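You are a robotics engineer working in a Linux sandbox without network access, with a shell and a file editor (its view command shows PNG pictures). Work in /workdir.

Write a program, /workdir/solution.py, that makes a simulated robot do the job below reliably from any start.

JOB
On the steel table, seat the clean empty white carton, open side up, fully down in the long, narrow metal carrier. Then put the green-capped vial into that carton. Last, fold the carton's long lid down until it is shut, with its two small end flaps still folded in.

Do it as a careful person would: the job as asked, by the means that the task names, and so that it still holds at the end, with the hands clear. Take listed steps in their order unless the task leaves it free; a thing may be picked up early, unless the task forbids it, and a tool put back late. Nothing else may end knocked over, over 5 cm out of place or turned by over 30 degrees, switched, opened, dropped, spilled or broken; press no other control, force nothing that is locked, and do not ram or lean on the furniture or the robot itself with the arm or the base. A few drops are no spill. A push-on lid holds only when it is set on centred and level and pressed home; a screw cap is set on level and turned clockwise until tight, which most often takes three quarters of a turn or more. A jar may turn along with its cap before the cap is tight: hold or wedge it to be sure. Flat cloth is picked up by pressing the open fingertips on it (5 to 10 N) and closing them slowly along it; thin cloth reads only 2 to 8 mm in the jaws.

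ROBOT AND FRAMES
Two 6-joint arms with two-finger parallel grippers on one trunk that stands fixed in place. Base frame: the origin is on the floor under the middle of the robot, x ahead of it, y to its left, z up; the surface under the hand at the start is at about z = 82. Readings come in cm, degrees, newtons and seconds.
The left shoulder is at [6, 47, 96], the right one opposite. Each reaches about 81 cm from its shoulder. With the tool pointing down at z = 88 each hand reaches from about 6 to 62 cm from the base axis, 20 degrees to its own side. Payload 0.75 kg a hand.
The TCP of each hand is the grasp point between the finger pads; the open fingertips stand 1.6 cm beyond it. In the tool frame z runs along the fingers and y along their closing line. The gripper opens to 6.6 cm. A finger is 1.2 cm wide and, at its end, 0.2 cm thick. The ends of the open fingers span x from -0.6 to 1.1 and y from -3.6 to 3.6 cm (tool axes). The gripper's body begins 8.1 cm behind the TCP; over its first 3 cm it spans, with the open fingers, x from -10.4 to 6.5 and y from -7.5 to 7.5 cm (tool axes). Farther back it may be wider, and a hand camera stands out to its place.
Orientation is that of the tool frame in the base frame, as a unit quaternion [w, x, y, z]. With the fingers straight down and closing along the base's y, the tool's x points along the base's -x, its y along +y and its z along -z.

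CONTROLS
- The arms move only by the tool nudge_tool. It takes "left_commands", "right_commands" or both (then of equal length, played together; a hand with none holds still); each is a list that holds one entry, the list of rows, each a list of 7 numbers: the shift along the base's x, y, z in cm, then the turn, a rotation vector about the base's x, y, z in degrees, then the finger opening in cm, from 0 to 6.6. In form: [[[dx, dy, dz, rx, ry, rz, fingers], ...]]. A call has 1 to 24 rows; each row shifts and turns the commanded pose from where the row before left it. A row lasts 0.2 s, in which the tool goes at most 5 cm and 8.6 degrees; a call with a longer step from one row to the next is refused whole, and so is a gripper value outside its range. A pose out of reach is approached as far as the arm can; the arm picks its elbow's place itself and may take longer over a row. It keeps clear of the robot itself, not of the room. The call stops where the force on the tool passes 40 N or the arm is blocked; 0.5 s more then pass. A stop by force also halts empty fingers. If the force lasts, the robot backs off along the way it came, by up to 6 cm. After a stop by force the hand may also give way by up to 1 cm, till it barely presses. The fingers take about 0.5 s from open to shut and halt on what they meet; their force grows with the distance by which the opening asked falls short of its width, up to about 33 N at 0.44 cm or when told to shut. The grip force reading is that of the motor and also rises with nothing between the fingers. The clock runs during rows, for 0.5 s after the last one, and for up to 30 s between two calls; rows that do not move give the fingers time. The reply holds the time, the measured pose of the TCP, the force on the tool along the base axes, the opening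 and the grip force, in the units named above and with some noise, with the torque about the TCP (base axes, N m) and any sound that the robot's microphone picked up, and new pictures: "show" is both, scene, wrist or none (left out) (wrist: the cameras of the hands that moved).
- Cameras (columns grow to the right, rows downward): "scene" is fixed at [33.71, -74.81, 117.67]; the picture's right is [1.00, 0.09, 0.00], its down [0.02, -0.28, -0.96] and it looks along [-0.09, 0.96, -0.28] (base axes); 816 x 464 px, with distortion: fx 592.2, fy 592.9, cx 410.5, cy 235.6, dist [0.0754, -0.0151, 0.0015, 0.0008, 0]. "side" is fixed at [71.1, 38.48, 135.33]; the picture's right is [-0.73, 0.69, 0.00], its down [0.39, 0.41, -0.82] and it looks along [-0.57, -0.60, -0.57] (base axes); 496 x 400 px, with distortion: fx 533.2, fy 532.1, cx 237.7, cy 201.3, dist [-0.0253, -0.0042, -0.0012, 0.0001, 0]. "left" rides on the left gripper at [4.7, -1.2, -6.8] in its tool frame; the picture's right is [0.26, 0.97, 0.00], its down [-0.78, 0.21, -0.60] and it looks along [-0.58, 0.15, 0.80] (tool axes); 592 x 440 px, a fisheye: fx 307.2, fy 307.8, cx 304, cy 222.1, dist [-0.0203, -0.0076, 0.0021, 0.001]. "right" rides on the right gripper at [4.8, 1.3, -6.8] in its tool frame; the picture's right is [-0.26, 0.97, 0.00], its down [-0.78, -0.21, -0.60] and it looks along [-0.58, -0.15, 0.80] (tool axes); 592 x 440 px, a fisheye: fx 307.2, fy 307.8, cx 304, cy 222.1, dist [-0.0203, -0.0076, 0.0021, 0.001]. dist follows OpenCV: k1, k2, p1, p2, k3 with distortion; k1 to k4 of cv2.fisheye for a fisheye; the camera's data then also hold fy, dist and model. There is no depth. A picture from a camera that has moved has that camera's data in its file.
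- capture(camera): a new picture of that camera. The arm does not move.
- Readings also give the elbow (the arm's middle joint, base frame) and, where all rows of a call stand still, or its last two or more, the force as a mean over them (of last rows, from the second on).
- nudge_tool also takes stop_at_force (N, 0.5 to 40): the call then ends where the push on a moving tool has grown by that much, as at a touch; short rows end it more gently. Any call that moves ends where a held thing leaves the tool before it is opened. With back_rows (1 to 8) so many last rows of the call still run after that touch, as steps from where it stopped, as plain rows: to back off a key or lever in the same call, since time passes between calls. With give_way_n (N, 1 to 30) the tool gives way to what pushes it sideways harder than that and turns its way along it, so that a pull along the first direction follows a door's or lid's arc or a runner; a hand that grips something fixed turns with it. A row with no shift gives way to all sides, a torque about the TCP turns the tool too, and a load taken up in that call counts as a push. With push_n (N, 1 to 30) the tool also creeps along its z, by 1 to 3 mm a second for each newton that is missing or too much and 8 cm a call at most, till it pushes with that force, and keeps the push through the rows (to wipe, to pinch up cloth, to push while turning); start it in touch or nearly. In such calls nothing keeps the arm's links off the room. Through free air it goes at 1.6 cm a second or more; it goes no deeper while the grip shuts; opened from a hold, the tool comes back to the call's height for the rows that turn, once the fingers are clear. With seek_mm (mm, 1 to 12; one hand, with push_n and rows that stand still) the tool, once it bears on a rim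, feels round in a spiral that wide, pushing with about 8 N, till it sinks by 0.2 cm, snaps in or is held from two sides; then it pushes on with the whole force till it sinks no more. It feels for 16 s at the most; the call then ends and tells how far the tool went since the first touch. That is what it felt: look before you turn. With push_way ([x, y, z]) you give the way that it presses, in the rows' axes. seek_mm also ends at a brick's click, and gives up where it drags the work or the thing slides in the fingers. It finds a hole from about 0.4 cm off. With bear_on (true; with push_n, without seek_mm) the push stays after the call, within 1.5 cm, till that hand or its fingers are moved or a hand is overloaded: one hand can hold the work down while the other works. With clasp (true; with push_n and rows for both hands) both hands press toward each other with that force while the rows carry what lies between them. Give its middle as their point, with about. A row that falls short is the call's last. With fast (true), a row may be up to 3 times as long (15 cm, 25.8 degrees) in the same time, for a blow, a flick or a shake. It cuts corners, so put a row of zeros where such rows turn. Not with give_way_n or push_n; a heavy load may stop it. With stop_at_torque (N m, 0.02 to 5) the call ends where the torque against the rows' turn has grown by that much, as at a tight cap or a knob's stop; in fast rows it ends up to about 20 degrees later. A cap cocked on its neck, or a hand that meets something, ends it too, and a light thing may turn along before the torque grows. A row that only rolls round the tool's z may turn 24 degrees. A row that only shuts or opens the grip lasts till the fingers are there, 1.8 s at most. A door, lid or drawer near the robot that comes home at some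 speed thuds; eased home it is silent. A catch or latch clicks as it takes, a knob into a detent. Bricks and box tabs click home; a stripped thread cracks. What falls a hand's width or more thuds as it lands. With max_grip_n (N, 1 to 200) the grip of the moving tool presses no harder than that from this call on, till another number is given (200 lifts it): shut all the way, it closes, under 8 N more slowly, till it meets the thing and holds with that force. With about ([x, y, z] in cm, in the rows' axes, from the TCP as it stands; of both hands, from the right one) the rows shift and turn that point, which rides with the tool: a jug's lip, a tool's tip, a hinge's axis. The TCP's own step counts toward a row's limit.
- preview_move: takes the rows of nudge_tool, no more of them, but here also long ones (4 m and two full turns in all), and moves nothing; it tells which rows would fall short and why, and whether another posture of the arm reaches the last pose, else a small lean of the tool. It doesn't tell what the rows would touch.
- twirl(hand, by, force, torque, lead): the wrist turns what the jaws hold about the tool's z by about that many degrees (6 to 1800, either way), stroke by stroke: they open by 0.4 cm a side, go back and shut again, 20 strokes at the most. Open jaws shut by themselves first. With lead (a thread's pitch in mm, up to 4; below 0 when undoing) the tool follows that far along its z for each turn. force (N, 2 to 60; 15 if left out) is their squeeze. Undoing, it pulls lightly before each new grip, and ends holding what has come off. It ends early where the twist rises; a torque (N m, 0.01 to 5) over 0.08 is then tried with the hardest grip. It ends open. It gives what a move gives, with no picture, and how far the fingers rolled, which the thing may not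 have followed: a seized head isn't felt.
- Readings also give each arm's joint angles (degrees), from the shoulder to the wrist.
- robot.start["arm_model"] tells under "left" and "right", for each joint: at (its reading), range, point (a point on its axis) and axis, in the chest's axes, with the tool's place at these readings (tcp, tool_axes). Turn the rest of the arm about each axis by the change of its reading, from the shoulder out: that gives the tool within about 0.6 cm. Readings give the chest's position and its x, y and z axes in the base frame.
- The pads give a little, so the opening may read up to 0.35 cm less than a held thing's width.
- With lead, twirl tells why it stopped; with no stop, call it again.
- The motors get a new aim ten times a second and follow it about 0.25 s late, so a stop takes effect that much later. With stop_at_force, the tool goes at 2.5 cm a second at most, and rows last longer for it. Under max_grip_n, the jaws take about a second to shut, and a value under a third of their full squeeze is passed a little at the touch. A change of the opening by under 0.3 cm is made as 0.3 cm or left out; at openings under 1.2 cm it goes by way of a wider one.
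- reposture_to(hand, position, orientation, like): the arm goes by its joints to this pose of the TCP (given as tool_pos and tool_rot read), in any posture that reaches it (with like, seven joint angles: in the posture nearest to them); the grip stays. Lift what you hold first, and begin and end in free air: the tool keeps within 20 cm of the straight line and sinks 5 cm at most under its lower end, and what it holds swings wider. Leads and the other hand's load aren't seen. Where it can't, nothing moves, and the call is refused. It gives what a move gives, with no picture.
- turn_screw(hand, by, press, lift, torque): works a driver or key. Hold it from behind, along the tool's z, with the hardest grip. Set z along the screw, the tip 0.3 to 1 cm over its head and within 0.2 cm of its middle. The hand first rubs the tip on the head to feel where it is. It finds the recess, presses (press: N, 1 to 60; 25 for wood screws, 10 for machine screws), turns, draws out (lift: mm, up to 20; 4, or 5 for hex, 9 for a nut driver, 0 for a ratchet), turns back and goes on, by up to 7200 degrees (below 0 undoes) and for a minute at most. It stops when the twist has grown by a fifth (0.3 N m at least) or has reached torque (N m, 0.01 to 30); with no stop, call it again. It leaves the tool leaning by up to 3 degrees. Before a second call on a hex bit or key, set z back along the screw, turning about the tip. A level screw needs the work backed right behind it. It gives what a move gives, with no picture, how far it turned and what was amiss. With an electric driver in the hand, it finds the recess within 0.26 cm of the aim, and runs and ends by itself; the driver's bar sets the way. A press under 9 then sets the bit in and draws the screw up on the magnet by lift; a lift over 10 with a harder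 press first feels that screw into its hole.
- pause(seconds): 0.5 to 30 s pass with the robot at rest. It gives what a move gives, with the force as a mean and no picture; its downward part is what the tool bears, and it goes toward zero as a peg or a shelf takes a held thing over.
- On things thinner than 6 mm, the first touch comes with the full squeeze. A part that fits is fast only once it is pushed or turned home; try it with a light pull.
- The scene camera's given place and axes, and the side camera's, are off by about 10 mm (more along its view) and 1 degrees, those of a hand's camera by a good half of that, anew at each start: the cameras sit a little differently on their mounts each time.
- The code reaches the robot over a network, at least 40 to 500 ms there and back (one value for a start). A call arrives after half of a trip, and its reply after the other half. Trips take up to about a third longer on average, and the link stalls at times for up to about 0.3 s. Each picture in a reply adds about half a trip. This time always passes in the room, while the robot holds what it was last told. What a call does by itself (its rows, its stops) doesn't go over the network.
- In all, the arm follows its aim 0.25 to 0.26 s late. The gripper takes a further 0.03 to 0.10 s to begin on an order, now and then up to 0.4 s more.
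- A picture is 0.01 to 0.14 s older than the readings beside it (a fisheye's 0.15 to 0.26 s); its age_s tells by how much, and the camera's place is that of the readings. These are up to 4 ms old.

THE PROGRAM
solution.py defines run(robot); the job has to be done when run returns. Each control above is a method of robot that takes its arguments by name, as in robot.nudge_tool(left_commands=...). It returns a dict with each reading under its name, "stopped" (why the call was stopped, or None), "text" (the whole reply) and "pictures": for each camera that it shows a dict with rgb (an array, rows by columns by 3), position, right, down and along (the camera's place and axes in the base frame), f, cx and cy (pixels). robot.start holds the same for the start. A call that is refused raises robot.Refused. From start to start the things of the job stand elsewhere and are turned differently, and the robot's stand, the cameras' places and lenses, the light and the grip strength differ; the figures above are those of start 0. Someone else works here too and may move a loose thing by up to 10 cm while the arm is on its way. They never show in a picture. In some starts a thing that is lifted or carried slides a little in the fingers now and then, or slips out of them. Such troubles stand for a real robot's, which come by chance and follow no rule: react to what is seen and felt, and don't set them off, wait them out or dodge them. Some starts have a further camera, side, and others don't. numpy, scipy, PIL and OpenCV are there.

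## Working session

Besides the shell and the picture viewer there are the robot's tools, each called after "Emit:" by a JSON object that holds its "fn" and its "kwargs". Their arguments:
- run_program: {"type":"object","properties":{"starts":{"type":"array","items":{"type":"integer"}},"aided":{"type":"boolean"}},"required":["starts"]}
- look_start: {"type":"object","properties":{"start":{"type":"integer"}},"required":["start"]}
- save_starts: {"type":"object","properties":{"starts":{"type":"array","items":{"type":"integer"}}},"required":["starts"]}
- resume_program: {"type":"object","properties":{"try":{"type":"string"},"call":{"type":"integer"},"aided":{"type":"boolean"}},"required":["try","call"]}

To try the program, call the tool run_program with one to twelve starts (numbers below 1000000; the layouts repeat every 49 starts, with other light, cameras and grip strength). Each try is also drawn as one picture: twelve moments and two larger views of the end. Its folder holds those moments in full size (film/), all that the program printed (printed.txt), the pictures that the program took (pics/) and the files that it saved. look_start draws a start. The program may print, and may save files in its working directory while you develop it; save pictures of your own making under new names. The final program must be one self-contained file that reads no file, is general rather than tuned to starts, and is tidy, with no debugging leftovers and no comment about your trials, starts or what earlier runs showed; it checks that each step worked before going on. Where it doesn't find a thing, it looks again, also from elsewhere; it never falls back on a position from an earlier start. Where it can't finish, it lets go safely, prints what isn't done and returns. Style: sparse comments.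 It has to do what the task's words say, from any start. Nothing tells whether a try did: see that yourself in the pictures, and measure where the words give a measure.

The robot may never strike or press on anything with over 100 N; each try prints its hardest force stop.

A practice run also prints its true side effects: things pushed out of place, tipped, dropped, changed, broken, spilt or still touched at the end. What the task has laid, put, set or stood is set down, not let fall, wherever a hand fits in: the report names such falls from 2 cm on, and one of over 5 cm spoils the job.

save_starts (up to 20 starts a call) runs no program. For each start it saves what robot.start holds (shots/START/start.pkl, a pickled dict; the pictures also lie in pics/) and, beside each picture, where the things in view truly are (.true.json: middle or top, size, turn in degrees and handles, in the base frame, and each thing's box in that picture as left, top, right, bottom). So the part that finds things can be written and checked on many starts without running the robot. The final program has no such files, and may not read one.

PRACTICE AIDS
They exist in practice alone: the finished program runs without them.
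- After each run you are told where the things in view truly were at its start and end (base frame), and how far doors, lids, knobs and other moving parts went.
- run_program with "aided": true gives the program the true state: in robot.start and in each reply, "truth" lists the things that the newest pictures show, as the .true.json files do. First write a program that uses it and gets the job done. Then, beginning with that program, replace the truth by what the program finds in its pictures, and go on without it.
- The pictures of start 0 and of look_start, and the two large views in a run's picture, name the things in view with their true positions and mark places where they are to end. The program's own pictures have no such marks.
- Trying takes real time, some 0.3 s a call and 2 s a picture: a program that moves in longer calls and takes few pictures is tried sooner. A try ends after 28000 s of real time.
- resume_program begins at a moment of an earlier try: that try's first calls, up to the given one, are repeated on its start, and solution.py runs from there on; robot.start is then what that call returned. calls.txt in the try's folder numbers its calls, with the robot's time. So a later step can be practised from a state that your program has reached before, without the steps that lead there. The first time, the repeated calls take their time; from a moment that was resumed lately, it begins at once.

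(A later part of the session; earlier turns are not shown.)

```bash
cd /workdir; ls; ls dev; wc -l dev/p*.py; cat dev/p1_geo.py dev/p2_arm.py
```

```text
dev
pics
runs
shots
solution.py
start0
view
__pycache__
a1.py
a2.py
a3.py
base.py
build.py
data.py
db.py
db2.py
dbg.py
ed.py
exp.py
fing.pkl
fing.py
fing2.pkl
fing2.py
fits.pkl
fits2.pkl
footer.py
fr.pkl
kin0.py
lay.py
lg.sh
mont.py
obst.py
p1_geo.py
p2_arm.py
p3_vis.py
p4_hand.py
p5_plan.py
p6_scene.py
p7_job.py
reach.py
reach2.py
rec.py
scan0.pkl
scan1.pkl
sim.py
simall.sh
state.pkl
state3.pkl
t1.py
t10.py
t11.py
t12.py
t13.py
t14.py
t15.py
t16.py
t17.py
t18.py
t19.py
t2.py
t20.py
t21.py
t22.py
t23.py
t24.py
t25.py
t26.py
t3.py
t4.py
t5.py
t6.py
t7.py
t8.py
t9.py
tab.py
vis.py
  119 dev/p1_geo.py
  190 dev/p2_arm.py
  338 dev/p3_vis.py
  238 dev/p4_hand.py
  173 dev/p5_plan.py
  368 dev/p6_scene.py
  401 dev/p7_job.py
 1827 total
from collections import namedtuple
from contextlib import suppress
from dataclasses import dataclass
from functools import cache, cached_property
from itertools import chain, product

import cv2
import numpy as np
from numpy.linalg import inv, norm
from scipy.spatial.transform import Rotation

TABLE = 82.0
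UP = np.array([0.0, 0.0, 1.0])
DOWN = np.diag([-1.0, 1.0, -1.0])
TIP = 1.6
OPEN = 6.6


class Trouble(Exception):
    pass


def first(pair):
    return pair[0]


# ---------------------------------------------------------------- geometry

def rot(vector):
    return cv2.Rodrigues(np.radians(np.asarray(vector, float)))[0]


def rotvec(R):
    return Rotation.from_matrix(R).as_rotvec(degrees=True)


def rx(a):
    return rot([a, 0, 0])


def ry(a):
    return rot([0, a, 0])


def rz(a):
    return rot([0, 0, a])


def pose(R=np.eye(3), p=(0, 0, 0)):
    T = np.eye(4)
    T[:3, :3], T[:3, 3] = R, p
    return T


HALF_TURN = pose(rz(180))


def shifted(T, by):
    return pose(T[:3, :3], T[:3, 3] + by)


def raised(T, by):
    return shifted(T, by * UP)


def backed(T, by):
    """The hand's pose raised in the plane of its fingers, so that they slide off what is between them."""
    way = UP - T[2, 1] * T[:3, 1]
    return shifted(T, way * by / way[2])


def apply(T, points):
    return np.asarray(points) @ T[:3, :3].T + T[:3, 3]


def unit(v):
    return np.asarray(v, float) / (norm(v) + 1e-12)


def cross(a, b):
    return np.array([a[1] * b[2] - a[2] * b[1], a[2] * b[0] - a[0] * b[2], a[0] * b[1] - a[1] * b[0]])


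def angle_about(axis, u, v):
    return np.degrees(np.arctan2(cross(u, v) @ axis, u @ v - (u @ axis) * (v @ axis)))


def wrap(a, period=360):
    return (a + period / 2) % period - period / 2


def yaw_of(T):
    return np.degrees(np.arctan2(T[1, 0] - T[0, 1], T[0, 0] + T[1, 1]))


def tilt_of(T):
    return np.degrees(np.arccos(np.clip(T[2, 2], -1, 1)))


def levelling(T):
    """The least turn that brings T's z axis upright."""
    return rot(unit(cross(T[:3, 2], UP)) * tilt_of(T))


def on_table(x, y, yaw=0.0):
    return pose(rz(yaw), [x, y, TABLE])


def flattened(T, height=TABLE):
    return pose(rz(yaw_of(T)), [*T[:2, 3], height])


def apart(A, B):
    return norm(A[:3, 3] - B[:3, 3]), norm(rotvec(A[:3, :3] @ B[:3, :3].T))


def between(A, B, t):
    turn = rotvec(B[:3, :3] @ A[:3, :3].T)
    return pose(rot(turn * t) @ A[:3, :3], A[:3, 3] + t * (B[:3, 3] - A[:3, 3]))
from p1_geo import *


# ---------------------------------------------------------------- arms

JOINTS = [0, 1, 3, 4, 5, 6]
FRICTION = np.array([0.16, 1.1, 0.5, 0.18, 0.28, 0.22])
SAG_BASE = np.array([0, 0.26, -0.12, 0, 0, 0])
SAG_PER_CM = np.array([0, 0.034, 0.0085, 0, 0.04, 0])


class Chain:
    """Kinematics of one arm."""

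    def __init__(self, start, side):
        model = start["arm_model"][side]
        self.at = np.array(model["at"])[JOINTS]
        self.limits = np.array(model["range"])[JOINTS]
        self.axes = np.array([unit(model["axis"][j]) for j in JOINTS])
        self.points = np.array(model["point"])[JOINTS] + start["chest position"]
        axes = Rotation.from_matrix(np.array(model["tool_axes"]).T).as_matrix()
        self.tool = pose(axes, np.add(model["tcp"], start["chest position"]))
        self.shoulder = self.points[1]
        self.wrist = apply(inv(self.tool), self.points[4])

    def links(self, q):
        T, frames = np.eye(4), []
        for axis, point, turn in zip(self.axes, self.points, q - self.at):
            R = rot(axis * turn)
            T = T @ pose(R, point - R @ point)
            frames.append(T)
        return frames

    def forward(self, q):
        return self.links(q)[-1] @ self.tool

    def sag(self, q):
        frames = self.links(q)
        weight = apply(frames[-1] @ self.tool, [0, 0, -14])
        levers = [cross(F[:3, :3] @ a, weight - apply(F, p))[2] for F, a, p in zip(frames, self.axes, self.points)]
        return SAG_BASE + SAG_PER_CM * levers

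    def solve(self, goal, margin=4):
        a = self.axes
        upper, fore = self.points[2] - self.shoulder, self.points[4] - self.points[2]
        w = apply(goal, self.wrist) - self.shoulder
        c = (w @ w - upper @ upper - fore @ fore) / (2 * norm(upper) * norm(fore))
        if not -0.9 < c < 0.985:
            return None
        d0 = angle_about(a[0], upper + fore, w)
        d2 = np.degrees(np.arccos(c)) - angle_about(a[2], upper, fore)
        R0, R2 = rot(a[0] * d0), rot(a[2] * d2)
        d1 = angle_about(a[1], upper + R2 @ fore, R0.T @ w)
        M = (R0 @ rot(a[1] * d1) @ R2).T @ goal[:3, :3] @ self.tool[:3, :3].T
        d3 = angle_about(a[3], a[5], M @ a[5])
        R3 = rot(a[3] * d3)
        d4 = angle_about(a[4], a[5], R3.T @ M @ a[5])
        d5 = angle_about(a[5], a[4], (R3 @ rot(a[4] * d4)).T @ M @ a[4])
        q = wrap(self.at + [d0, d1, d2, d3, d4, d5])
        return q if np.all((q > self.limits[:, 0] + margin) & (q < self.limits[:, 1] - margin)) else None


class Arm:
    """Moves one hand. Poses are the readings, corrected by what its camera has shown of the table."""

    def __init__(self, robot, side):
        self.robot, self.side = robot, side
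        self.chain = Chain(robot.start, side)
        self.skew, self.offset = np.eye(3), np.zeros(3)
        self.way, self.trim = np.zeros(6), np.zeros(6)
        self.opening = OPEN
        self.take(robot.start)
        self.lose_aim()
        picture = robot.start["pictures"][side]
        self.mount = self.nominal = inv(self.reading) @ camera_pose(picture)

    def take(self, reply):
        w, x, y, z = reply[self.side + "_tool_rot"]
        self.reading = pose(Rotation.from_quat([x, y, z, w]).as_matrix(), reply[self.side + "_tool_pos"])
        q = self.chain.solve(self.reading, -20)
        self.q = np.array(reply[self.side + "_joint angles"])[JOINTS] if q is None else q
        self.gap = reply[self.side + "_opening"]
        self.reply = reply

    def corrected(self, reading):
        return pose(self.skew @ reading[:3, :3], reading[:3, 3] + self.offset)

    @property
    def T(self):
        return self.corrected(self.reading)

    def solve(self, goal, margin=4):
        return self.chain.solve(pose(self.skew.T @ goal[:3, :3], goal[:3, 3] - self.offset), margin)

    def lose_aim(self):
        self.target, self.way, self.adrift = self.q, np.zeros(6), True
        self.aim = self.lead()

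    def sync(self):
        """Makes the commanded pose known, which the rows are counted from."""
        inward = unit((self.chain.shoulder - self.reading[:3, 3]) * [1, 1, 0])
        x, y, z, w = Rotation.from_matrix(self.reading[:3, :3]).as_quat().tolist()
        for back in (2, 6):
            aim = shifted(self.reading, 1.5 * UP + back * inward)
            with suppress(self.robot.Refused):
                self.take(self.robot.reposture_to(hand=self.side, position=aim[:3, 3].tolist(), orientation=[w, x, y, z],
                                                  like=self.reply[self.side + "_joint angles"]))
                self.aim, self.target, self.adrift = aim, self.q, bool(self.reply["stopped"])
                return

    def send(self, aims, wait=0, **options):
        rows = []
        for aim in aims:
            shift, turn = aim[:3, 3] - self.aim[:3, 3], rotvec(aim[:3, :3] @ self.aim[:3, :3].T)
            n = 1 + int(max(norm(shift) / 4.9, norm(turn) / 8.5))
            rows += [[*(shift / n).tolist(), *(turn / n).tolist(), self.opening]] * n
            self.aim = aim
        rows += [[0, 0, 0, 0, 0, 0, self.opening]] * wait
        for i in range(0, len(rows), 24):
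            self.take(self.robot.nudge_tool(**{self.side + "_commands": [rows[i:i + 24]]}, **options))
            if self.reply["stopped"]:
                self.lose_aim()
                return False
        return True

    def lead(self):
        """The aim that leaves the joints at their target in spite of friction and weight."""
        return self.chain.forward(self.target + self.chain.sag(self.target) + self.way * FRICTION + self.trim)

    def follow(self, path, wait=0, **options):
        aims, turned_at = [], self.q
        for q in path:
            moves = np.abs(q - turned_at) > 0.08
            self.way = np.where(moves, np.sign(q - turned_at), self.way)
            turned_at = np.where(moves, q, turned_at)
            self.target = q
            aims.append(self.lead())
        return self.send(aims, wait, **options)

    def line(self, goals, step):
        path, last = [], self.corrected(self.chain.forward(self.target))
        for goal in goals:
            far, turn = apart(last, goal)
            n = 1 + int(max(far / step, turn / (2.5 * step)))
            path += [self.solve(between(last, goal, i / n), 1) for i in range(1, n + 1)]
            last = goal
        if any(q is None for q in path):
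            raise Trouble("a place is out of reach")
        return path

    def glide(self, *goals, step=1.0, wait=0, **options):
        return self.follow(self.line(goals, step), wait, **options)

    def swing(self, goal, wait=0):
        q = self.solve(goal, 1)
        if q is None:
            raise Trouble("a place is out of reach")
        far, turn = apart(self.T, goal)
        n = 1 + int(max(far / 3, turn / 7, np.abs(q - self.target).max() / 7))
        return self.follow([self.target + (q - self.target) * i / n for i in range(1, n + 1)], wait)

    def settle(self, goal, within=0.1, tries=4):
        """Trims the aim till the readings agree with the goal; tells whether they came near it."""
        q, trim = self.solve(goal, 0), self.trim.copy()
        for _ in range(tries):
            far, turn = apart(self.T, goal)
            if q is None or (far < within and turn < 0.8):
                break
            error = q - self.q
            effect = np.abs(error) * np.radians([55, 55, 40, 20, 20, 8])
            acts = effect > min(0.4 * within, effect.max() / 2)
            onward = np.sign(error) == self.way
            missed = self.target - self.q
            self.trim += acts * np.where(onward, 0.8, 0.4) * np.clip(missed, -0.6, 0.6)
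            self.way = np.where(acts, np.sign(error), self.way)
            self.target = np.where(acts, q, self.target)
            self.send([self.lead()], 1)
        near = apart(self.T, goal)[0] < 0.6
        if not near:
            self.trim = trim
        return near

    def jaws(self, opening, **options):
        self.opening = float(opening)
        self.send([], 3, **options)


def camera_pose(picture):
    axes = np.array([picture["right"], picture["down"], picture["along"]]).T
    return pose(Rotation.from_matrix(axes).as_matrix(), picture["position"])
```

```bash
cd /workdir; cat dev/p3_vis.py dev/p4_hand.py
```

```text
from p2_arm import *


# ---------------------------------------------------------------- shapes

HALF_WIDTH, HALF_LENGTH, RIM = 1.86, 5.9, 4.02
HINGE = np.array([1.77, 0.0, 4.08])
LID_WIDTH, LID_OPEN = 3.86, 130
MOUTH, STRIPE = 3.0, (0.47, 0.86)
TIPPED = {76: 120, -90: LID_OPEN}  # how far a carton rolls onto its back or front, and how its lid then stands
PLATE, WALL_TOP = 0.37, 3.47
CAP_HEIGHT, CAP_SPAN, VIAL_RADIUS = 3.6, 1.55, 0.8


class Shape:
    """Straight edges to match in pictures, and the rectangles that may hide them."""

    def __init__(self, edges, faces=(), spacing=0.3):
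        self.edges, self.faces = np.array(edges, float), np.array(faces, float).reshape(-1, 3, 3)
        points, directions, owner = [], [], []
        for i, (a, b) in enumerate(self.edges):
            n = max(2, round(norm(b - a) / spacing))
            points += [a + (b - a) * (k + 0.5) / n for k in range(n)]
            directions += [unit(b - a)] * n
            owner += [i] * n
        self.points, self.directions, self.owner = np.array(points), np.array(directions), np.array(owner)
        k = np.arange(len(points))
        self.near = (self.owner[:, None] == self.owner) * np.exp(-0.5 * ((k[:, None] - k) / 1.5) ** 2)
        self.normals = np.cross(self.faces[:, 1], self.faces[:, 2])

    @cached_property
    def coarse(self):
        return Shape(self.edges, self.faces, 0.8)

    def moved(self, T):
        return Shape(apply(T, self.edges), np.concatenate([apply(T, self.faces[:, :1]), self.faces[:, 1:] @ T[:3, :3].T], 1))

    def joined(self, other, T):
        other = other.moved(T)
        return Shape(np.concatenate([self.edges, other.edges]), np.concatenate([self.faces, other.faces]))

    def hides(self, eye, points):
        corner, u, v = self.faces.transpose(1, 0, 2)
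        n, ray = self.normals, points - eye
        t = ((corner - eye) * n).sum(1) / (ray @ n.T + 1e-12)
        a = (((eye - corner) * u).sum(1) + t * (ray @ u.T)) / (u * u).sum(1)
        b = (((eye - corner) * v).sum(1) + t * (ray @ v.T)) / (v * v).sum(1)
        off = np.abs(points @ n.T - (corner * n).sum(1)) / norm(n, axis=1)
        return ((t > 0) & (t < 1) & (off > 0.03) & (np.abs(a - 0.5) < 0.5) & (np.abs(b - 0.5) < 0.5)).any(1)


def block(x, y0, y1, z0, z1, foot=True):
    corners = [(-x, y0), (x, y0), (x, y1), (-x, y1)]
    edges, faces = [], [[(-x, y0, z1), (2 * x, 0, 0), (0, y1 - y0, 0)]]
    for a, b in zip(corners, corners[1:] + corners[:1]):
        edges.append([(*a, z1), (*b, z1)])
        if z1 - z0 > 0.6:
            edges.append([(*a, z0), (*a, z1)])
        if foot:
            edges.append([(*a, z0), (*b, z0)])
        faces.append([(*a, z0), (b[0] - a[0], b[1] - a[1], 0), (0, 0, z1 - z0)])
    return edges, faces


def lid_way(angle):
    return np.array([-np.cos(np.radians(angle)), 0, np.sin(np.radians(angle))])


def rolled(angle):
    """The pose of a carton that has tipped over sideways, from the point on the table under its middle."""
    R = ry(angle)
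    return pose(R, UP * (np.abs(R[2]) @ [HALF_WIDTH, 0, RIM / 2]) - R[:, 2] * RIM / 2)


@cache
def carton_shape(lid=LID_OPEN, roll=0):
    """The carton: y along it, the lid's hinge on the +x side, the origin under its middle."""
    edges, faces = block(HALF_WIDTH, -HALF_LENGTH, HALF_LENGTH, 0, RIM)
    faces[:1] = [[(-HALF_WIDTH, -HALF_LENGTH, z), *faces[0][1:]] for z in (0, RIM - 0.1)]
    along, out = np.array([0, HALF_LENGTH, 0]), lid_way(lid) * LID_WIDTH
    a, b = HINGE - along, HINGE + along
    edges[3] = [a - [0.03, 0, 0], b - [0.03, 0, 0]]
    edges += [[a + out, b + out], [a, a + out], [b, b + out]]
    faces.append([a, 2 * along, out])
    for s in (-1, 1):
        edges += [[(-0.6, s * MOUTH, RIM), (1.6, s * MOUTH, RIM)], [(-1.76, s * 5.3, RIM), (-1.32, s * 3.6, RIM)]]
    if roll:
        edges += [[(-np.sign(roll) * HALF_WIDTH, y, z) for y in (-HALF_LENGTH, HALF_LENGTH)] for z in STRIPE]
    return Shape(edges, faces).moved(rolled(roll))


def carrier_shape():
    """The carrier: a plate with two end walls and a block behind each."""
    parts = [block(2.33, -10.14, 10.14, 0, PLATE, foot=False),
             block(2.3, -6.5, -6.15, PLATE, WALL_TOP), block(2.3, 6.15, 6.48, PLATE, WALL_TOP),
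             block(2.06, -9.7, -6.5, PLATE, 2.08), block(2.06, 6.48, 9.7, PLATE, 1.1)]
    return Shape([e for edges, _ in parts for e in edges], [f for _, faces in parts for f in faces])


def finger_points(outline, gap, side):
    return np.array([(x, side * (gap / 2 + out), z) for x, out, z in outline])


FINGER_EDGES = [[(1.2, 1.135, -0.6), (0.8, 0.285, 1.4)], [(0.65, 0, 1.6), (-0.1, 0, 1.59)],
                [(-0.27, 0.02, 1.4), (-1.43, 0.33, -1.8)]]


# ---------------------------------------------------------------- pictures

class View:
    def __init__(self, picture, T=None):
        self.rgb = picture["rgb"]
        self.h, self.w = self.rgb.shape[:2]
        self.T = camera_pose(picture) if T is None else T
        self.f = np.array([picture["f"], picture.get("fy", picture["f"])])
        self.centre = np.array([picture["cx"], picture["cy"]])
        self.k = np.r_[picture.get("dist", []), np.zeros(5)]
        self.fisheye = picture.get("model") == "fisheye"
        smooth = cv2.GaussianBlur(self.rgb.astype(np.float32), (0, 0), 0.7)
        grey = smooth.mean(2)
        self.features = np.dstack([grey, (smooth[..., 0] - smooth[..., 2]) * 0.5, (smooth[..., 1] - grey) * 0.7])
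        self.free = np.pad(np.ones((self.h - 2, self.w - 2), np.uint8), 1)
        if self.fisheye:
            v, u = np.mgrid[:self.h, :self.w]
            self.free[np.hypot(u - self.centre[0], v - self.centre[1]) > self.f[0]] = 0
        self.maps = None
        self.block([])

    def block(self, clumps):
        """Leaves out what lies behind these clumps of points, given in the camera's frame."""
        for clump in clumps:
            cv2.fillConvexPoly(self.free, cv2.convexHull(self.pixels(clump).round().astype(np.int32)), 0)
        self.room = cv2.distanceTransform(self.free, cv2.DIST_L2, 3)

    def pixels(self, P):
        x, y, z, k = P[..., 0], P[..., 1], P[..., 2], self.k
        if self.fisheye:
            r = np.hypot(x, y) + 1e-9
            t = np.arctan2(r, z)
            u = t * t
            g = t * (1 + u * (k[0] + u * (k[1] + u * (k[2] + u * k[3])))) / r
            return np.stack([x * g, y * g], -1) * self.f + self.centre
        z = np.maximum(z, 1e-3)
        x, y = np.clip(x / z, -1.2, 1.2), np.clip(y / z, -1.2, 1.2)
        u = x * x + y * y
        g = 1 + u * (k[0] + u * (k[1] + u * k[4]))
        return np.stack([x * g + 2 * k[2] * x * y + k[3] * (u + 2 * x * x),
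                         y * g + k[2] * (u + 2 * y * y) + 2 * k[3] * x * y], -1) * self.f + self.centre

    def rays(self, uv):
        d = (np.asarray(uv, float) - self.centre) / self.f
        r = norm(d, axis=-1, keepdims=True) + 1e-9
        t, k = r, self.k
        for _ in range(8):
            u = t * t
            t = r / (1 + u * (k[0] + u * (k[1] + u * (k[2] + u * k[3]) * self.fisheye)))
        t = t if self.fisheye else np.arctan(t)
        return np.concatenate([d * np.sin(t) / r, np.cos(t)], -1) @ self.T[:3, :3].T

    def where(self, points):
        return self.pixels(apply(inv(self.T), points))

    def shows(self, points, margin=3):
        return sample(self.room, self.where(np.reshape(points, (-1, 3)))) > margin

    def project(self, shape, T):
        C = inv(self.T) @ T
        P = apply(C, shape.points)
        uv = self.pixels(P)
        tangent = (self.pixels(P + 0.02 * shape.directions @ C[:3, :3].T) - uv) / 0.02
        scale = norm(tangent, axis=1) + 1e-9
        return P, uv, tangent[:, ::-1] * [1, -1] / scale[:, None], scale

    def unhidden(self, shape, T, others=()):
        hidden = [other.hides(apply(inv(U), self.T[:3, 3]), apply(inv(U) @ T, shape.points))
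                  for other, U in [(shape, T), *others]]
        return ~np.any(hidden, 0)

    def visible(self, shape, T, uv, others=()):
        return (sample(self.room, uv) > 3) & self.unhidden(shape, T, others)

    def edge_maps(self):
        if self.maps is None:
            y, x = np.mgrid[-8:9, -8:9]
            inside, maps = self.room > 4, []
            for a in np.arange(12) * np.pi / 12:
                n, t = x * np.cos(a) + y * np.sin(a), y * np.cos(a) - x * np.sin(a)
                kernel = n * np.exp(-n * n / 2 - t * t / 24)
                g = cv2.filter2D(self.features, -1, (kernel / (kernel * n).sum()).astype(np.float32))
                maps.append(np.einsum("ijk,ijk->ij", g, g) * inside)
            maps = np.array(maps)
            maps *= maps >= 0.5 * maps.max(0)
            maps = np.array([cv2.GaussianBlur(cv2.dilate(m / (m + 4), np.ones((3, 3))), (0, 0), 1.2) for m in maps])
            self.maps = (maps - cv2.GaussianBlur(maps.mean(0), (0, 0), 8)) * inside
        return self.maps


def sample(image, uv):
    uv = np.asarray(uv, np.float32)
    found = cv2.remap(image, uv.reshape(-1, uv.shape[-2], 2), None, cv2.INTER_LINEAR)
    return found.reshape(uv.shape[:-1] + image.shape[2:])


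def edge_candidates(view, shape, T, reach, others):
    """For each point of the shape: the picture's edges across it, and how a twist of the shape moves it."""
    P, uv, n, scale = view.project(shape, T)
    seen = view.visible(shape, T, uv, others)
    offsets = np.arange(-reach - 1, reach + 1.01, 0.5)
    across = uv[:, None] + offsets[:, None] * n[:, None]
    profile = sample(view.features, across)
    slope = (profile[:, 4:] - profile[:, :-4]) / 2 * (sample(view.room, across[:, 2:-2]) > 2.5)[..., None]
    near = shape.near[seen] * seen
    near = (near / near.sum(1, keepdims=True)).astype(np.float32)
    g = norm((near @ slope.reshape(len(slope), -1)).reshape(-1, *slope.shape[1:]), axis=2)
    before, middle, after = g[:, :-2], g[:, 1:-1], g[:, 2:]
    peak = (middle >= before) & (middle > after)
    place = offsets[3:-3] + peak * 0.25 * (before - after) / np.minimum(before - 2 * middle + after, -1e-6)
    moves = np.stack([((view.pixels(P + 0.01 * e) - uv) * n).sum(1) / 0.01 for e in (inv(view.T) @ T)[:3, :3].T], 1)
    jacobian = np.c_[np.radians(np.cross(shape.points, moves)), moves]
    return place, peak * middle ** 2 / (middle ** 2 + 6), jacobian[seen], np.minimum(1, scale[seen] * 0.06)


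def fit(pairs, start, turn_sd, shift_sd, reaches=(6, 4, 3, 2), others=()):
    """Fits one pose to (view, shape) pairs; the deviations are about and along the base's axes.
    Returns the share of the edges that the pictures bear out, and the pose."""
    axes = np.kron(np.eye(2), start[:3, :3])
    prior = axes.T @ np.diag(np.r_[turn_sd, shift_sd] ** -2.0) @ axes
    T = start
    for reach in reaches:
        found = [edge_candidates(view, shape, T, reach, others) for view, shape in pairs]
        place, strength, A, worth = map(np.concatenate, zip(*found))
        if len(A) < 12:
            return 0.0, T
        back = np.r_[rotvec(T[:3, :3].T @ start[:3, :3]), T[:3, :3].T @ (start[:3, 3] - T[:3, 3])]
        x = np.zeros(6)
        for blur in np.geomspace(reach * 0.5, max(reach * 0.2, 0.7), 6):
            w = strength * np.exp(-0.5 * ((place - (A @ x)[:, None]) / blur) ** 2)
            total = w.sum(1)
            weight = worth * total / (total + 0.15) / (4 * blur ** 2)
            wanted = (w * place).sum(1) / (total + 1e-9)
            x = np.linalg.solve(A.T @ (A * weight[:, None]) + prior, A.T @ (weight * wanted) + prior @ back)
        T = T @ pose(rot(x[:3]), x[3:])
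    hits = (strength * np.exp(-0.5 * (place - (A @ x)[:, None]) ** 2)).max(1)
    return float(hits @ worth / (worth.sum() + 5)), T


def slide(view, shape, T, half, turns, others=()):
    """Slides the shape about on its level round T. Returns a (score, pose) for each turn, the best first."""
    maps = view.edge_maps()
    step = norm(T[:3, 3] - view.T[:3, 3]) / view.f[0] * 3.5
    n = int(np.ceil(half / step))
    grid = (np.mgrid[-n:n + 1, -n:n + 1].reshape(2, -1) * step).astype(np.float32)
    found = []
    for turn in turns:
        U = pose(rz(turn) @ T[:3, :3], T[:3, 3])
        P, uv, normal, scale = view.project(shape, U)
        seen = view.unhidden(shape, U, others)
        if seen.sum() < 10:
            continue
        P, uv, normal = P[seen], uv[seen].astype(np.float32) + 0.5, normal[seen]
        worth = np.minimum(1, scale[seen] * step / 3.5).astype(np.float32)
        moves = np.stack([view.pixels(P + e) - view.pixels(P - e) for e in view.T[:2, :3]], -1).astype(np.float32) / 2
        u = np.clip(uv[:, :1] + moves[:, 0] @ grid, 0, view.w - 1).astype(np.int32)
        v = np.clip(uv[:, 1:] + moves[:, 1] @ grid, 0, view.h - 1).astype(np.int32)
        bins = np.round(np.arctan2(normal[:, 1], normal[:, 0]) / np.pi * 12).astype(np.int32) % 12
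        scores = worth @ maps.ravel()[(bins[:, None] * view.h + v) * view.w + u]
        best = scores.argmax()
        U[:2, 3] += grid[:, best]
        found.append((float(scores[best] / (worth.sum() + 0.1 * len(shape.points))), U))
    return sorted(found, key=first, reverse=True)


def rate(view, shape, poses):
    """How well the picture's edges bear out each of these like poses."""
    maps, T = view.edge_maps(), poses[len(poses) // 2]
    _, _, normal, scale = view.project(shape, T)
    seen = view.unhidden(shape, T)
    C = inv(view.T) @ poses
    uv = view.pixels(shape.points[seen] @ C[:, :3, :3].transpose(0, 2, 1) + C[:, None, :3, 3]) + 0.5
    u, v = np.clip(uv, 0, [view.w - 1, view.h - 1]).astype(np.int32).transpose(2, 0, 1)
    bins = np.round(np.arctan2(normal[seen, 1], normal[seen, 0]) / np.pi * 12).astype(np.int32) % 12
    return maps[bins, v, u] @ np.minimum(1, scale[seen] * 0.06)


def distinct(found, count):
    kept = []
    for score, T in sorted(found, key=first, reverse=True):
        if len(kept) < count and all(far > 2.5 or turn > 20 for far, turn in (apart(T, U) for _, U in kept)):
            kept.append((score, T))
    return kept


def match(view, shape, guess, half, turns, others=(), tilt_sd=3.0, height_sd=1.0):
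    """The best (score, pose) of the shape near the guess."""
    starts = slide(view, shape.coarse, guess, half, turns, others)[:2]
    fits = [fit([(view, shape)], T, [tilt_sd, tilt_sd, 5], [1, 1, height_sd], others=others) for _, T in starts]
    return max(fits, key=first, default=(0.0, guess))


def recognise(view, shape, guesses, others=()):
    """The best (score, pose) of the shape near the guesses, from a camera that may nod by some degrees."""
    best, eye = (0.0, guesses[0]), pose(p=view.T[:3, 3])
    axis = unit(cross(guesses[0][:3, 3] - eye[:3, 3], UP))
    for angle in (0, -3, 3, -6, 6):
        if best[0] < 0.75:
            nod = eye @ pose(rot(axis * angle)) @ inv(eye)
            best = max(best, *(match(view, shape, nod @ T, 3.0, range(-9, 10, 3), others) for T in guesses), key=first)
    return max(best, match(view, shape, best[1], 1.0, (0,), others), key=first)


def scan(view, shape, tiles, half, count=4):
    """Looks for the shape at any turn round each of the tiles' poses."""
    found = []
    for T in tiles:
        corners = apply(pose(p=T[:3, 3]), [(0, 0, 2), (4, 4, 2), (-4, 4, 2), (4, -4, 2), (-4, -4, 2)])
        if view.shows(corners).sum() >= 2:
            found += distinct(slide(view, shape.coarse, T, half, range(0, 360, 6))[:8], 2)
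    found = [match(view, shape, T, 1.5, (-3, 0, 3), tilt_sd=2.0) for _, T in distinct(found, 2 * count)]
    return distinct(found, count)


def find_mount(mount, shots):
    """The hand camera's true place on the hand, from the fingers in (picture, opening) shots."""
    grid = np.mgrid[-1.3:1.31:0.1, -1.3:1.31:0.1, -2.7:2.71:0.18].reshape(3, -1).T
    pairs, scores = [], -0.002 * ((grid / [0.33, 0.33, 0.75]) ** 2).sum(1)
    for picture, gap in shots:
        view = View(picture, np.eye(4))
        edges = [apply(inv(mount), finger_points(edge, gap, s)[::-s]) for s in (1, -1) for edge in FINGER_EDGES]
        pairs.append((view, Shape(edges, spacing=0.1)))
        rough = Shape(edges, spacing=0.4)
        outward = view.project(rough, np.eye(4))[2]
        uv = view.pixels(rough.points + grid[:, None])
        light = np.log(view.features[..., 0] + 10)
        contrast = sample(light, uv + 3 * outward) - sample(light, uv - 3 * outward)
        scores = scores + np.clip(contrast, -0.3, 0.9).mean(1) / len(shots)
    _, T = fit(pairs, pose(p=grid[scores.argmax()]), [0.05] * 3, [1] * 3, (4, 3))
    score, T = fit(pairs, pose(p=T[:3, 3]), [0.4] * 3, [1] * 3, (3, 2, 2))
    return mount @ inv(T), score
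from p3_vis import *


# ---------------------------------------------------------------- colours

Cap = namedtuple("Cap", "point ray wide roundness")


def green_caps(view):
    """The green blobs of a picture, each placed where a cap would look that big. A label's band beside a cap is left out."""
    excess = view.features[..., 2]
    green = excess / 0.7 / (view.features[..., 0] + 19) * view.free
    _, labels, stats, _ = cv2.connectedComponentsWithStats((green > 0.14).astype(np.uint8))
    caps = []
    for i in 1 + np.argsort(-stats[1:, 4]):
        if not 15 < stats[i, 4] < 12000:
            continue
        blob = labels == i
        around = cv2.dilate(blob.astype(np.uint8), np.ones((5, 5))) > 0
        v, u = np.nonzero(around & (excess > 0.45 * np.median(excess[blob])))
        rays = view.rays(np.c_[u, v])
        ray = unit(rays.mean(0))
        across = unit(cross(ray, view.T[:3, 1]))
        axes = np.array([across, cross(ray, across)])
        flat = (rays / (rays @ ray)[:, None]) @ axes.T
        spread, ways = np.linalg.eigh(np.cov(flat.T))
        low, high = (flat @ ways).min(0), (flat @ ways).max(0)
        beside = any(norm(cross(cap.point - view.T[:3, 3], ray)) < 3.5 for cap in caps)
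        if spread[0] > 0.05 * spread[1] and not beside:
            ray = unit(ray + ways @ (low + high) / 2 @ axes)
            width = (high - low).max() + 0.9 / view.f[0]
            caps.append(Cap(view.T[:3, 3] + ray * CAP_SPAN / width, ray, ways[:, 1] @ axes, np.sqrt(spread[0] / spread[1])))
    return caps


def lies(cap):
    """Whether the cap is too low and too narrow for a standing vial's."""
    standing = min(1, -cap.ray[2] + 0.3 * norm(cap.ray[:2]))
    return (cap.point[2] - TABLE - 2.2) / 1.4 + (cap.roundness / standing - 0.85) / 0.2 < 0


def body_way(view, cap):
    """The way from a lying vial's cap to its foot: square to the cap, on the side that shows more detail."""
    grey = np.log(view.features[..., 0] + 10)
    detail = np.hypot(*np.gradient(grey)).clip(0, 0.05)
    way = unit(cross(cap.wide, UP))
    body = np.array([a * way + b * cross(way, UP) for a in np.linspace(0.8, 3.2, 13) for b in np.linspace(-0.8, 0.8, 9)])
    return way * max((1, -1), key=lambda s: share(view, detail, cap.point + s * body))


def holds_vial(view, carton):
    """Whether a green cap is seen through the carton's mouth."""
    for cap in green_caps(view):
        point, ray = apply(inv(carton), cap.point), cap.ray @ carton[:3, :3]
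        x, y, _ = point + ray * (RIM - point[2]) / ray[2]
        log("inside", at=np.r_[x, y, point[2]])
        if abs(x) < HALF_WIDTH and abs(y) < MOUTH + 0.2 and -4 < point[2] < RIM + 1.2:
            return True
    return False


def values(view, image, points):
    return sample(image.astype(np.float32), view.where(points))[view.shows(points)]


def share(view, mask, points):
    seen = values(view, mask, points)
    return seen.mean() if len(seen) else 0.0


def patch(T, x, y, z):
    return apply(T, [(a, b, z) for a in np.linspace(-x, x, 7) for b in np.linspace(*y, 15)])


def is_white(view, carton, lid=0):
    """Whether the carton's top is bright at both ends and, under an open lid, darker in between."""
    grey = view.features[..., 0]
    ends = np.concatenate([patch(carton, 1.0, (3.5 * s, 5.3 * s), RIM) for s in (-1, 1)])
    hollow = lid < 95 or share(view, grey < 0.78 * share(view, grey, ends), patch(carton, 1.2, (-2.5, 2.5), RIM)) > 0.5
    return hollow and share(view, grey > 0.95 * np.median(grey[view.free > 0]), ends) > 0.65


def is_striped(view, carton, roll):
    """Whether the upper wall of a tipped carton shows its blue stripe."""
    stripe, beside = (apply(carton @ rolled(roll), [(-np.sign(roll) * HALF_WIDTH, y, z) for y in np.linspace(-5, 5, 21)])
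                      for z in (np.mean(STRIPE), 0.2))
    blue = -view.features[..., 1]
    return share(view, blue > share(view, blue, beside) + 10, stripe) > 0.7


def is_covered(view, carton):
    """Whether the carton's top is evenly bright, with no mouth to be seen."""
    grey = values(view, view.features[..., 0], patch(carton, 1.2, (-5, 5), RIM))
    return len(grey) > 20 and grey.std() < 0.12 * grey.mean()


def is_filled(view, carton):
    blue = -view.features[..., 1] * 2 / (view.features[..., 0] + 19) > 0.45
    return share(view, blue, patch(carton, 1.0, (-5.5, 5.5), 3.9)) > (0.3 if view.fisheye else 0.05)


# ---------------------------------------------------------------- hands

TIP_MIDDLE = np.array([0.28, 0, TIP])
# Cuts through a finger in the tool's frame: z, x from, x to, and how far its two faces lie out from the opening.
FINGER_CUTS = np.array([(-8, -2.4, 2.2, 0.5, 4.2), (-4.5, -2.4, 2.2, 0.5, 3.6), (-3.2, -1.9, 2.0, 0.3, 2.9),
                        (-1.7, -1.4, 1.4, 0.1, 1.6), (-0.6, -1.0, 1.2, 0, 1.14), (TIP, -0.2, 0.76, 0, 0.2)])
BODY = [(x, y * w, z) for x, w, z in [(6.7, 3.2, -6.5), (5, 3.2, -6.2), (3.3, 3.2, -7), (-10.4, 3, -8.1), (-6, 3, -8.1),
                                      (0, 7.5, -8.1), (0, 5.5, -6.3)] for y in (-1, 0, 1)]
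CLEAR = 9.0


def finger_corners(gap, z):
    low, high, inner, outer = (np.interp(z, FINGER_CUTS[:, 0], column) for column in FINGER_CUTS.T[1:])
    return np.array([[np.c_[x, s * (gap / 2 + y), z] for x in (low, high) for y in (inner, outer)] for s in (-1, 1)])


def finger_clumps(gap):
    corners = finger_corners(gap, np.linspace(-7, TIP, 16))
    return [finger[:, i:i + 2].reshape(-1, 3) for finger in corners for i in range(15)]


@cache
def tool_points(gap):
    """Points on the fingers and the gripper's body."""
    return np.concatenate([finger_corners(gap, np.linspace(-4.5, TIP, 32)).reshape(-1, 3), BODY])


def pointing(heading, tilt):
    """The tool pointing down and tilted toward the heading, with its camera behind."""
    return rz(heading) @ ry(-tilt) @ DOWN


def tip_at(R, point):
    return pose(R, point - R @ TIP_MIDDLE)


def vantage(R, points, margin, height=CLEAR):
    """The pose from which the hand camera has all the points before it."""
    P, height = points @ R, height + 5 * norm(R[:2, 2]) ** 2
    foot = R @ [P[:, 0].max() + margin - 4.7, (P[:, 1].min() + P[:, 1].max()) / 2, P[:, 2].mean()]
    return pose(R, foot + R[:, 2] * ((TABLE + height - foot[2]) / R[2, 2] - TIP))


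class Hand(Arm):
    def __init__(self, robot, side):
        super().__init__(robot, side)
        self.home = pose(DOWN, [28, np.sign(self.chain.shoulder[1]) * 38, TABLE + 25])
        self.parked = False
        self.mount, self.mount_score = find_mount(self.nominal, [(robot.start["pictures"][side], self.gap)])

    def view(self, picture):
        view = View(picture, self.T @ self.mount)
        view.block([apply(inv(self.mount), clump) for clump in finger_clumps(self.gap)])
        return view

    def picture(self):
        self.send([], 1)
        picture = self.robot.capture(camera=self.side)["pictures"][self.side]
        self.reading = camera_pose(picture) @ inv(self.nominal)
        return picture

    def look(self):
        return self.view(self.picture())

    def level(self, view, T, height):
        """Corrects the readings and the view so that the thing at T stands upright at its height."""
        before, skew = self.T, levelling(T) @ self.skew
        if tilt_of(skew) < 9:
            self.skew = skew
        self.offset = self.offset + UP * (height - (self.T @ inv(before) @ T)[2, 3])
        view.T = self.T @ self.mount
        return self.T @ inv(before) @ T

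    def strain(self, *goals):
        """How awkward the worst of these poses is: a straight elbow makes the arm stop and stray."""
        worst = 0
        for goal in goals:
            q = self.solve(goal)
            if q is None or q[2] < 36 or q[4] < 20 or abs(q[5]) > 163 or abs(q[3]) > 100:
                return np.inf
            worst = max(worst, (max(0, 60 - q[2]) / 8) ** 2 + (q[5] / 150) ** 4)
        return worst

    def heading(self, point):
        x, y = point[:2] - self.chain.shoulder[:2]
        return np.degrees(np.arctan2(y, x))

    def perch(self, T):
        """A pose over T and all that stands on the table."""
        inward = rz(self.heading(T[:3, 3])) @ [-1, 0, 0]
        over = raised(T, max(0, TABLE + 15 - T[2, 3]))
        return min((shifted(over, inward * d) for d in range(0, 13, 2)), key=lambda U: max(2, self.strain(U)))

    def travel(self, goal):
        self.parked = False
        far, turn = apart(self.T, goal)
        if far < 12 and turn < 25 and self.T[2, 3] > TABLE + CLEAR + 1 and not self.adrift:
            return self.move(goal, step=1.5)
        self.withdraw()
        self.glide(self.perch(self.T), step=2)
        for _ in range(3):
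            if self.adrift:
                self.sync()
            if self.swing(self.perch(goal)):
                return self.move(goal, step=1.5)
        raise Trouble("the arm is blocked")

    def move(self, *goals, step=1.0):
        if not self.glide(*goals, step=step):
            raise Trouble("the arm was stopped: %s" % self.reply["stopped"])

    def withdraw(self):
        """Straight up out of whatever the fingers are in."""
        for height in (6, 8, CLEAR + TIP):
            goal = backed(self.T, TABLE + height - self.T[2, 3])
            if goal[2, 3] > self.T[2, 3] + 0.5 and self.solve(goal, 1) is not None:
                self.glide(goal)

    def park(self):
        if not self.parked:
            self.travel(self.home)
            self.parked = True

    def level_path(self, start, goal):
        """Poses from start to goal that keep a held thing upright, turning the way that the wrist allows."""
        turn = yaw_of(goal[:3, :3] @ start[:3, :3].T)
        ends = apply(start, self.chain.wrist), apply(goal, self.chain.wrist)
        for way in (turn, turn - 360 * np.sign(turn)):
            rest = rotvec((rz(way) @ start[:3, :3]).T @ goal[:3, :3])
            path = []
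            for t in np.linspace(0, 1, 2 + int(max(abs(way) / 10, norm(ends[1] - ends[0]) / 3))):
                R = rz(way * t) @ start[:3, :3] @ rot(rest * t)
                path.append(pose(R, ends[0] + t * (ends[1] - ends[0]) - R @ self.chain.wrist))
            joints = [self.solve(T, 2) for T in path]
            if all(q is not None for q in joints) and np.abs(np.diff(joints, axis=0)).max() < 45:
                return path
        raise Trouble("there is no level way there")
```

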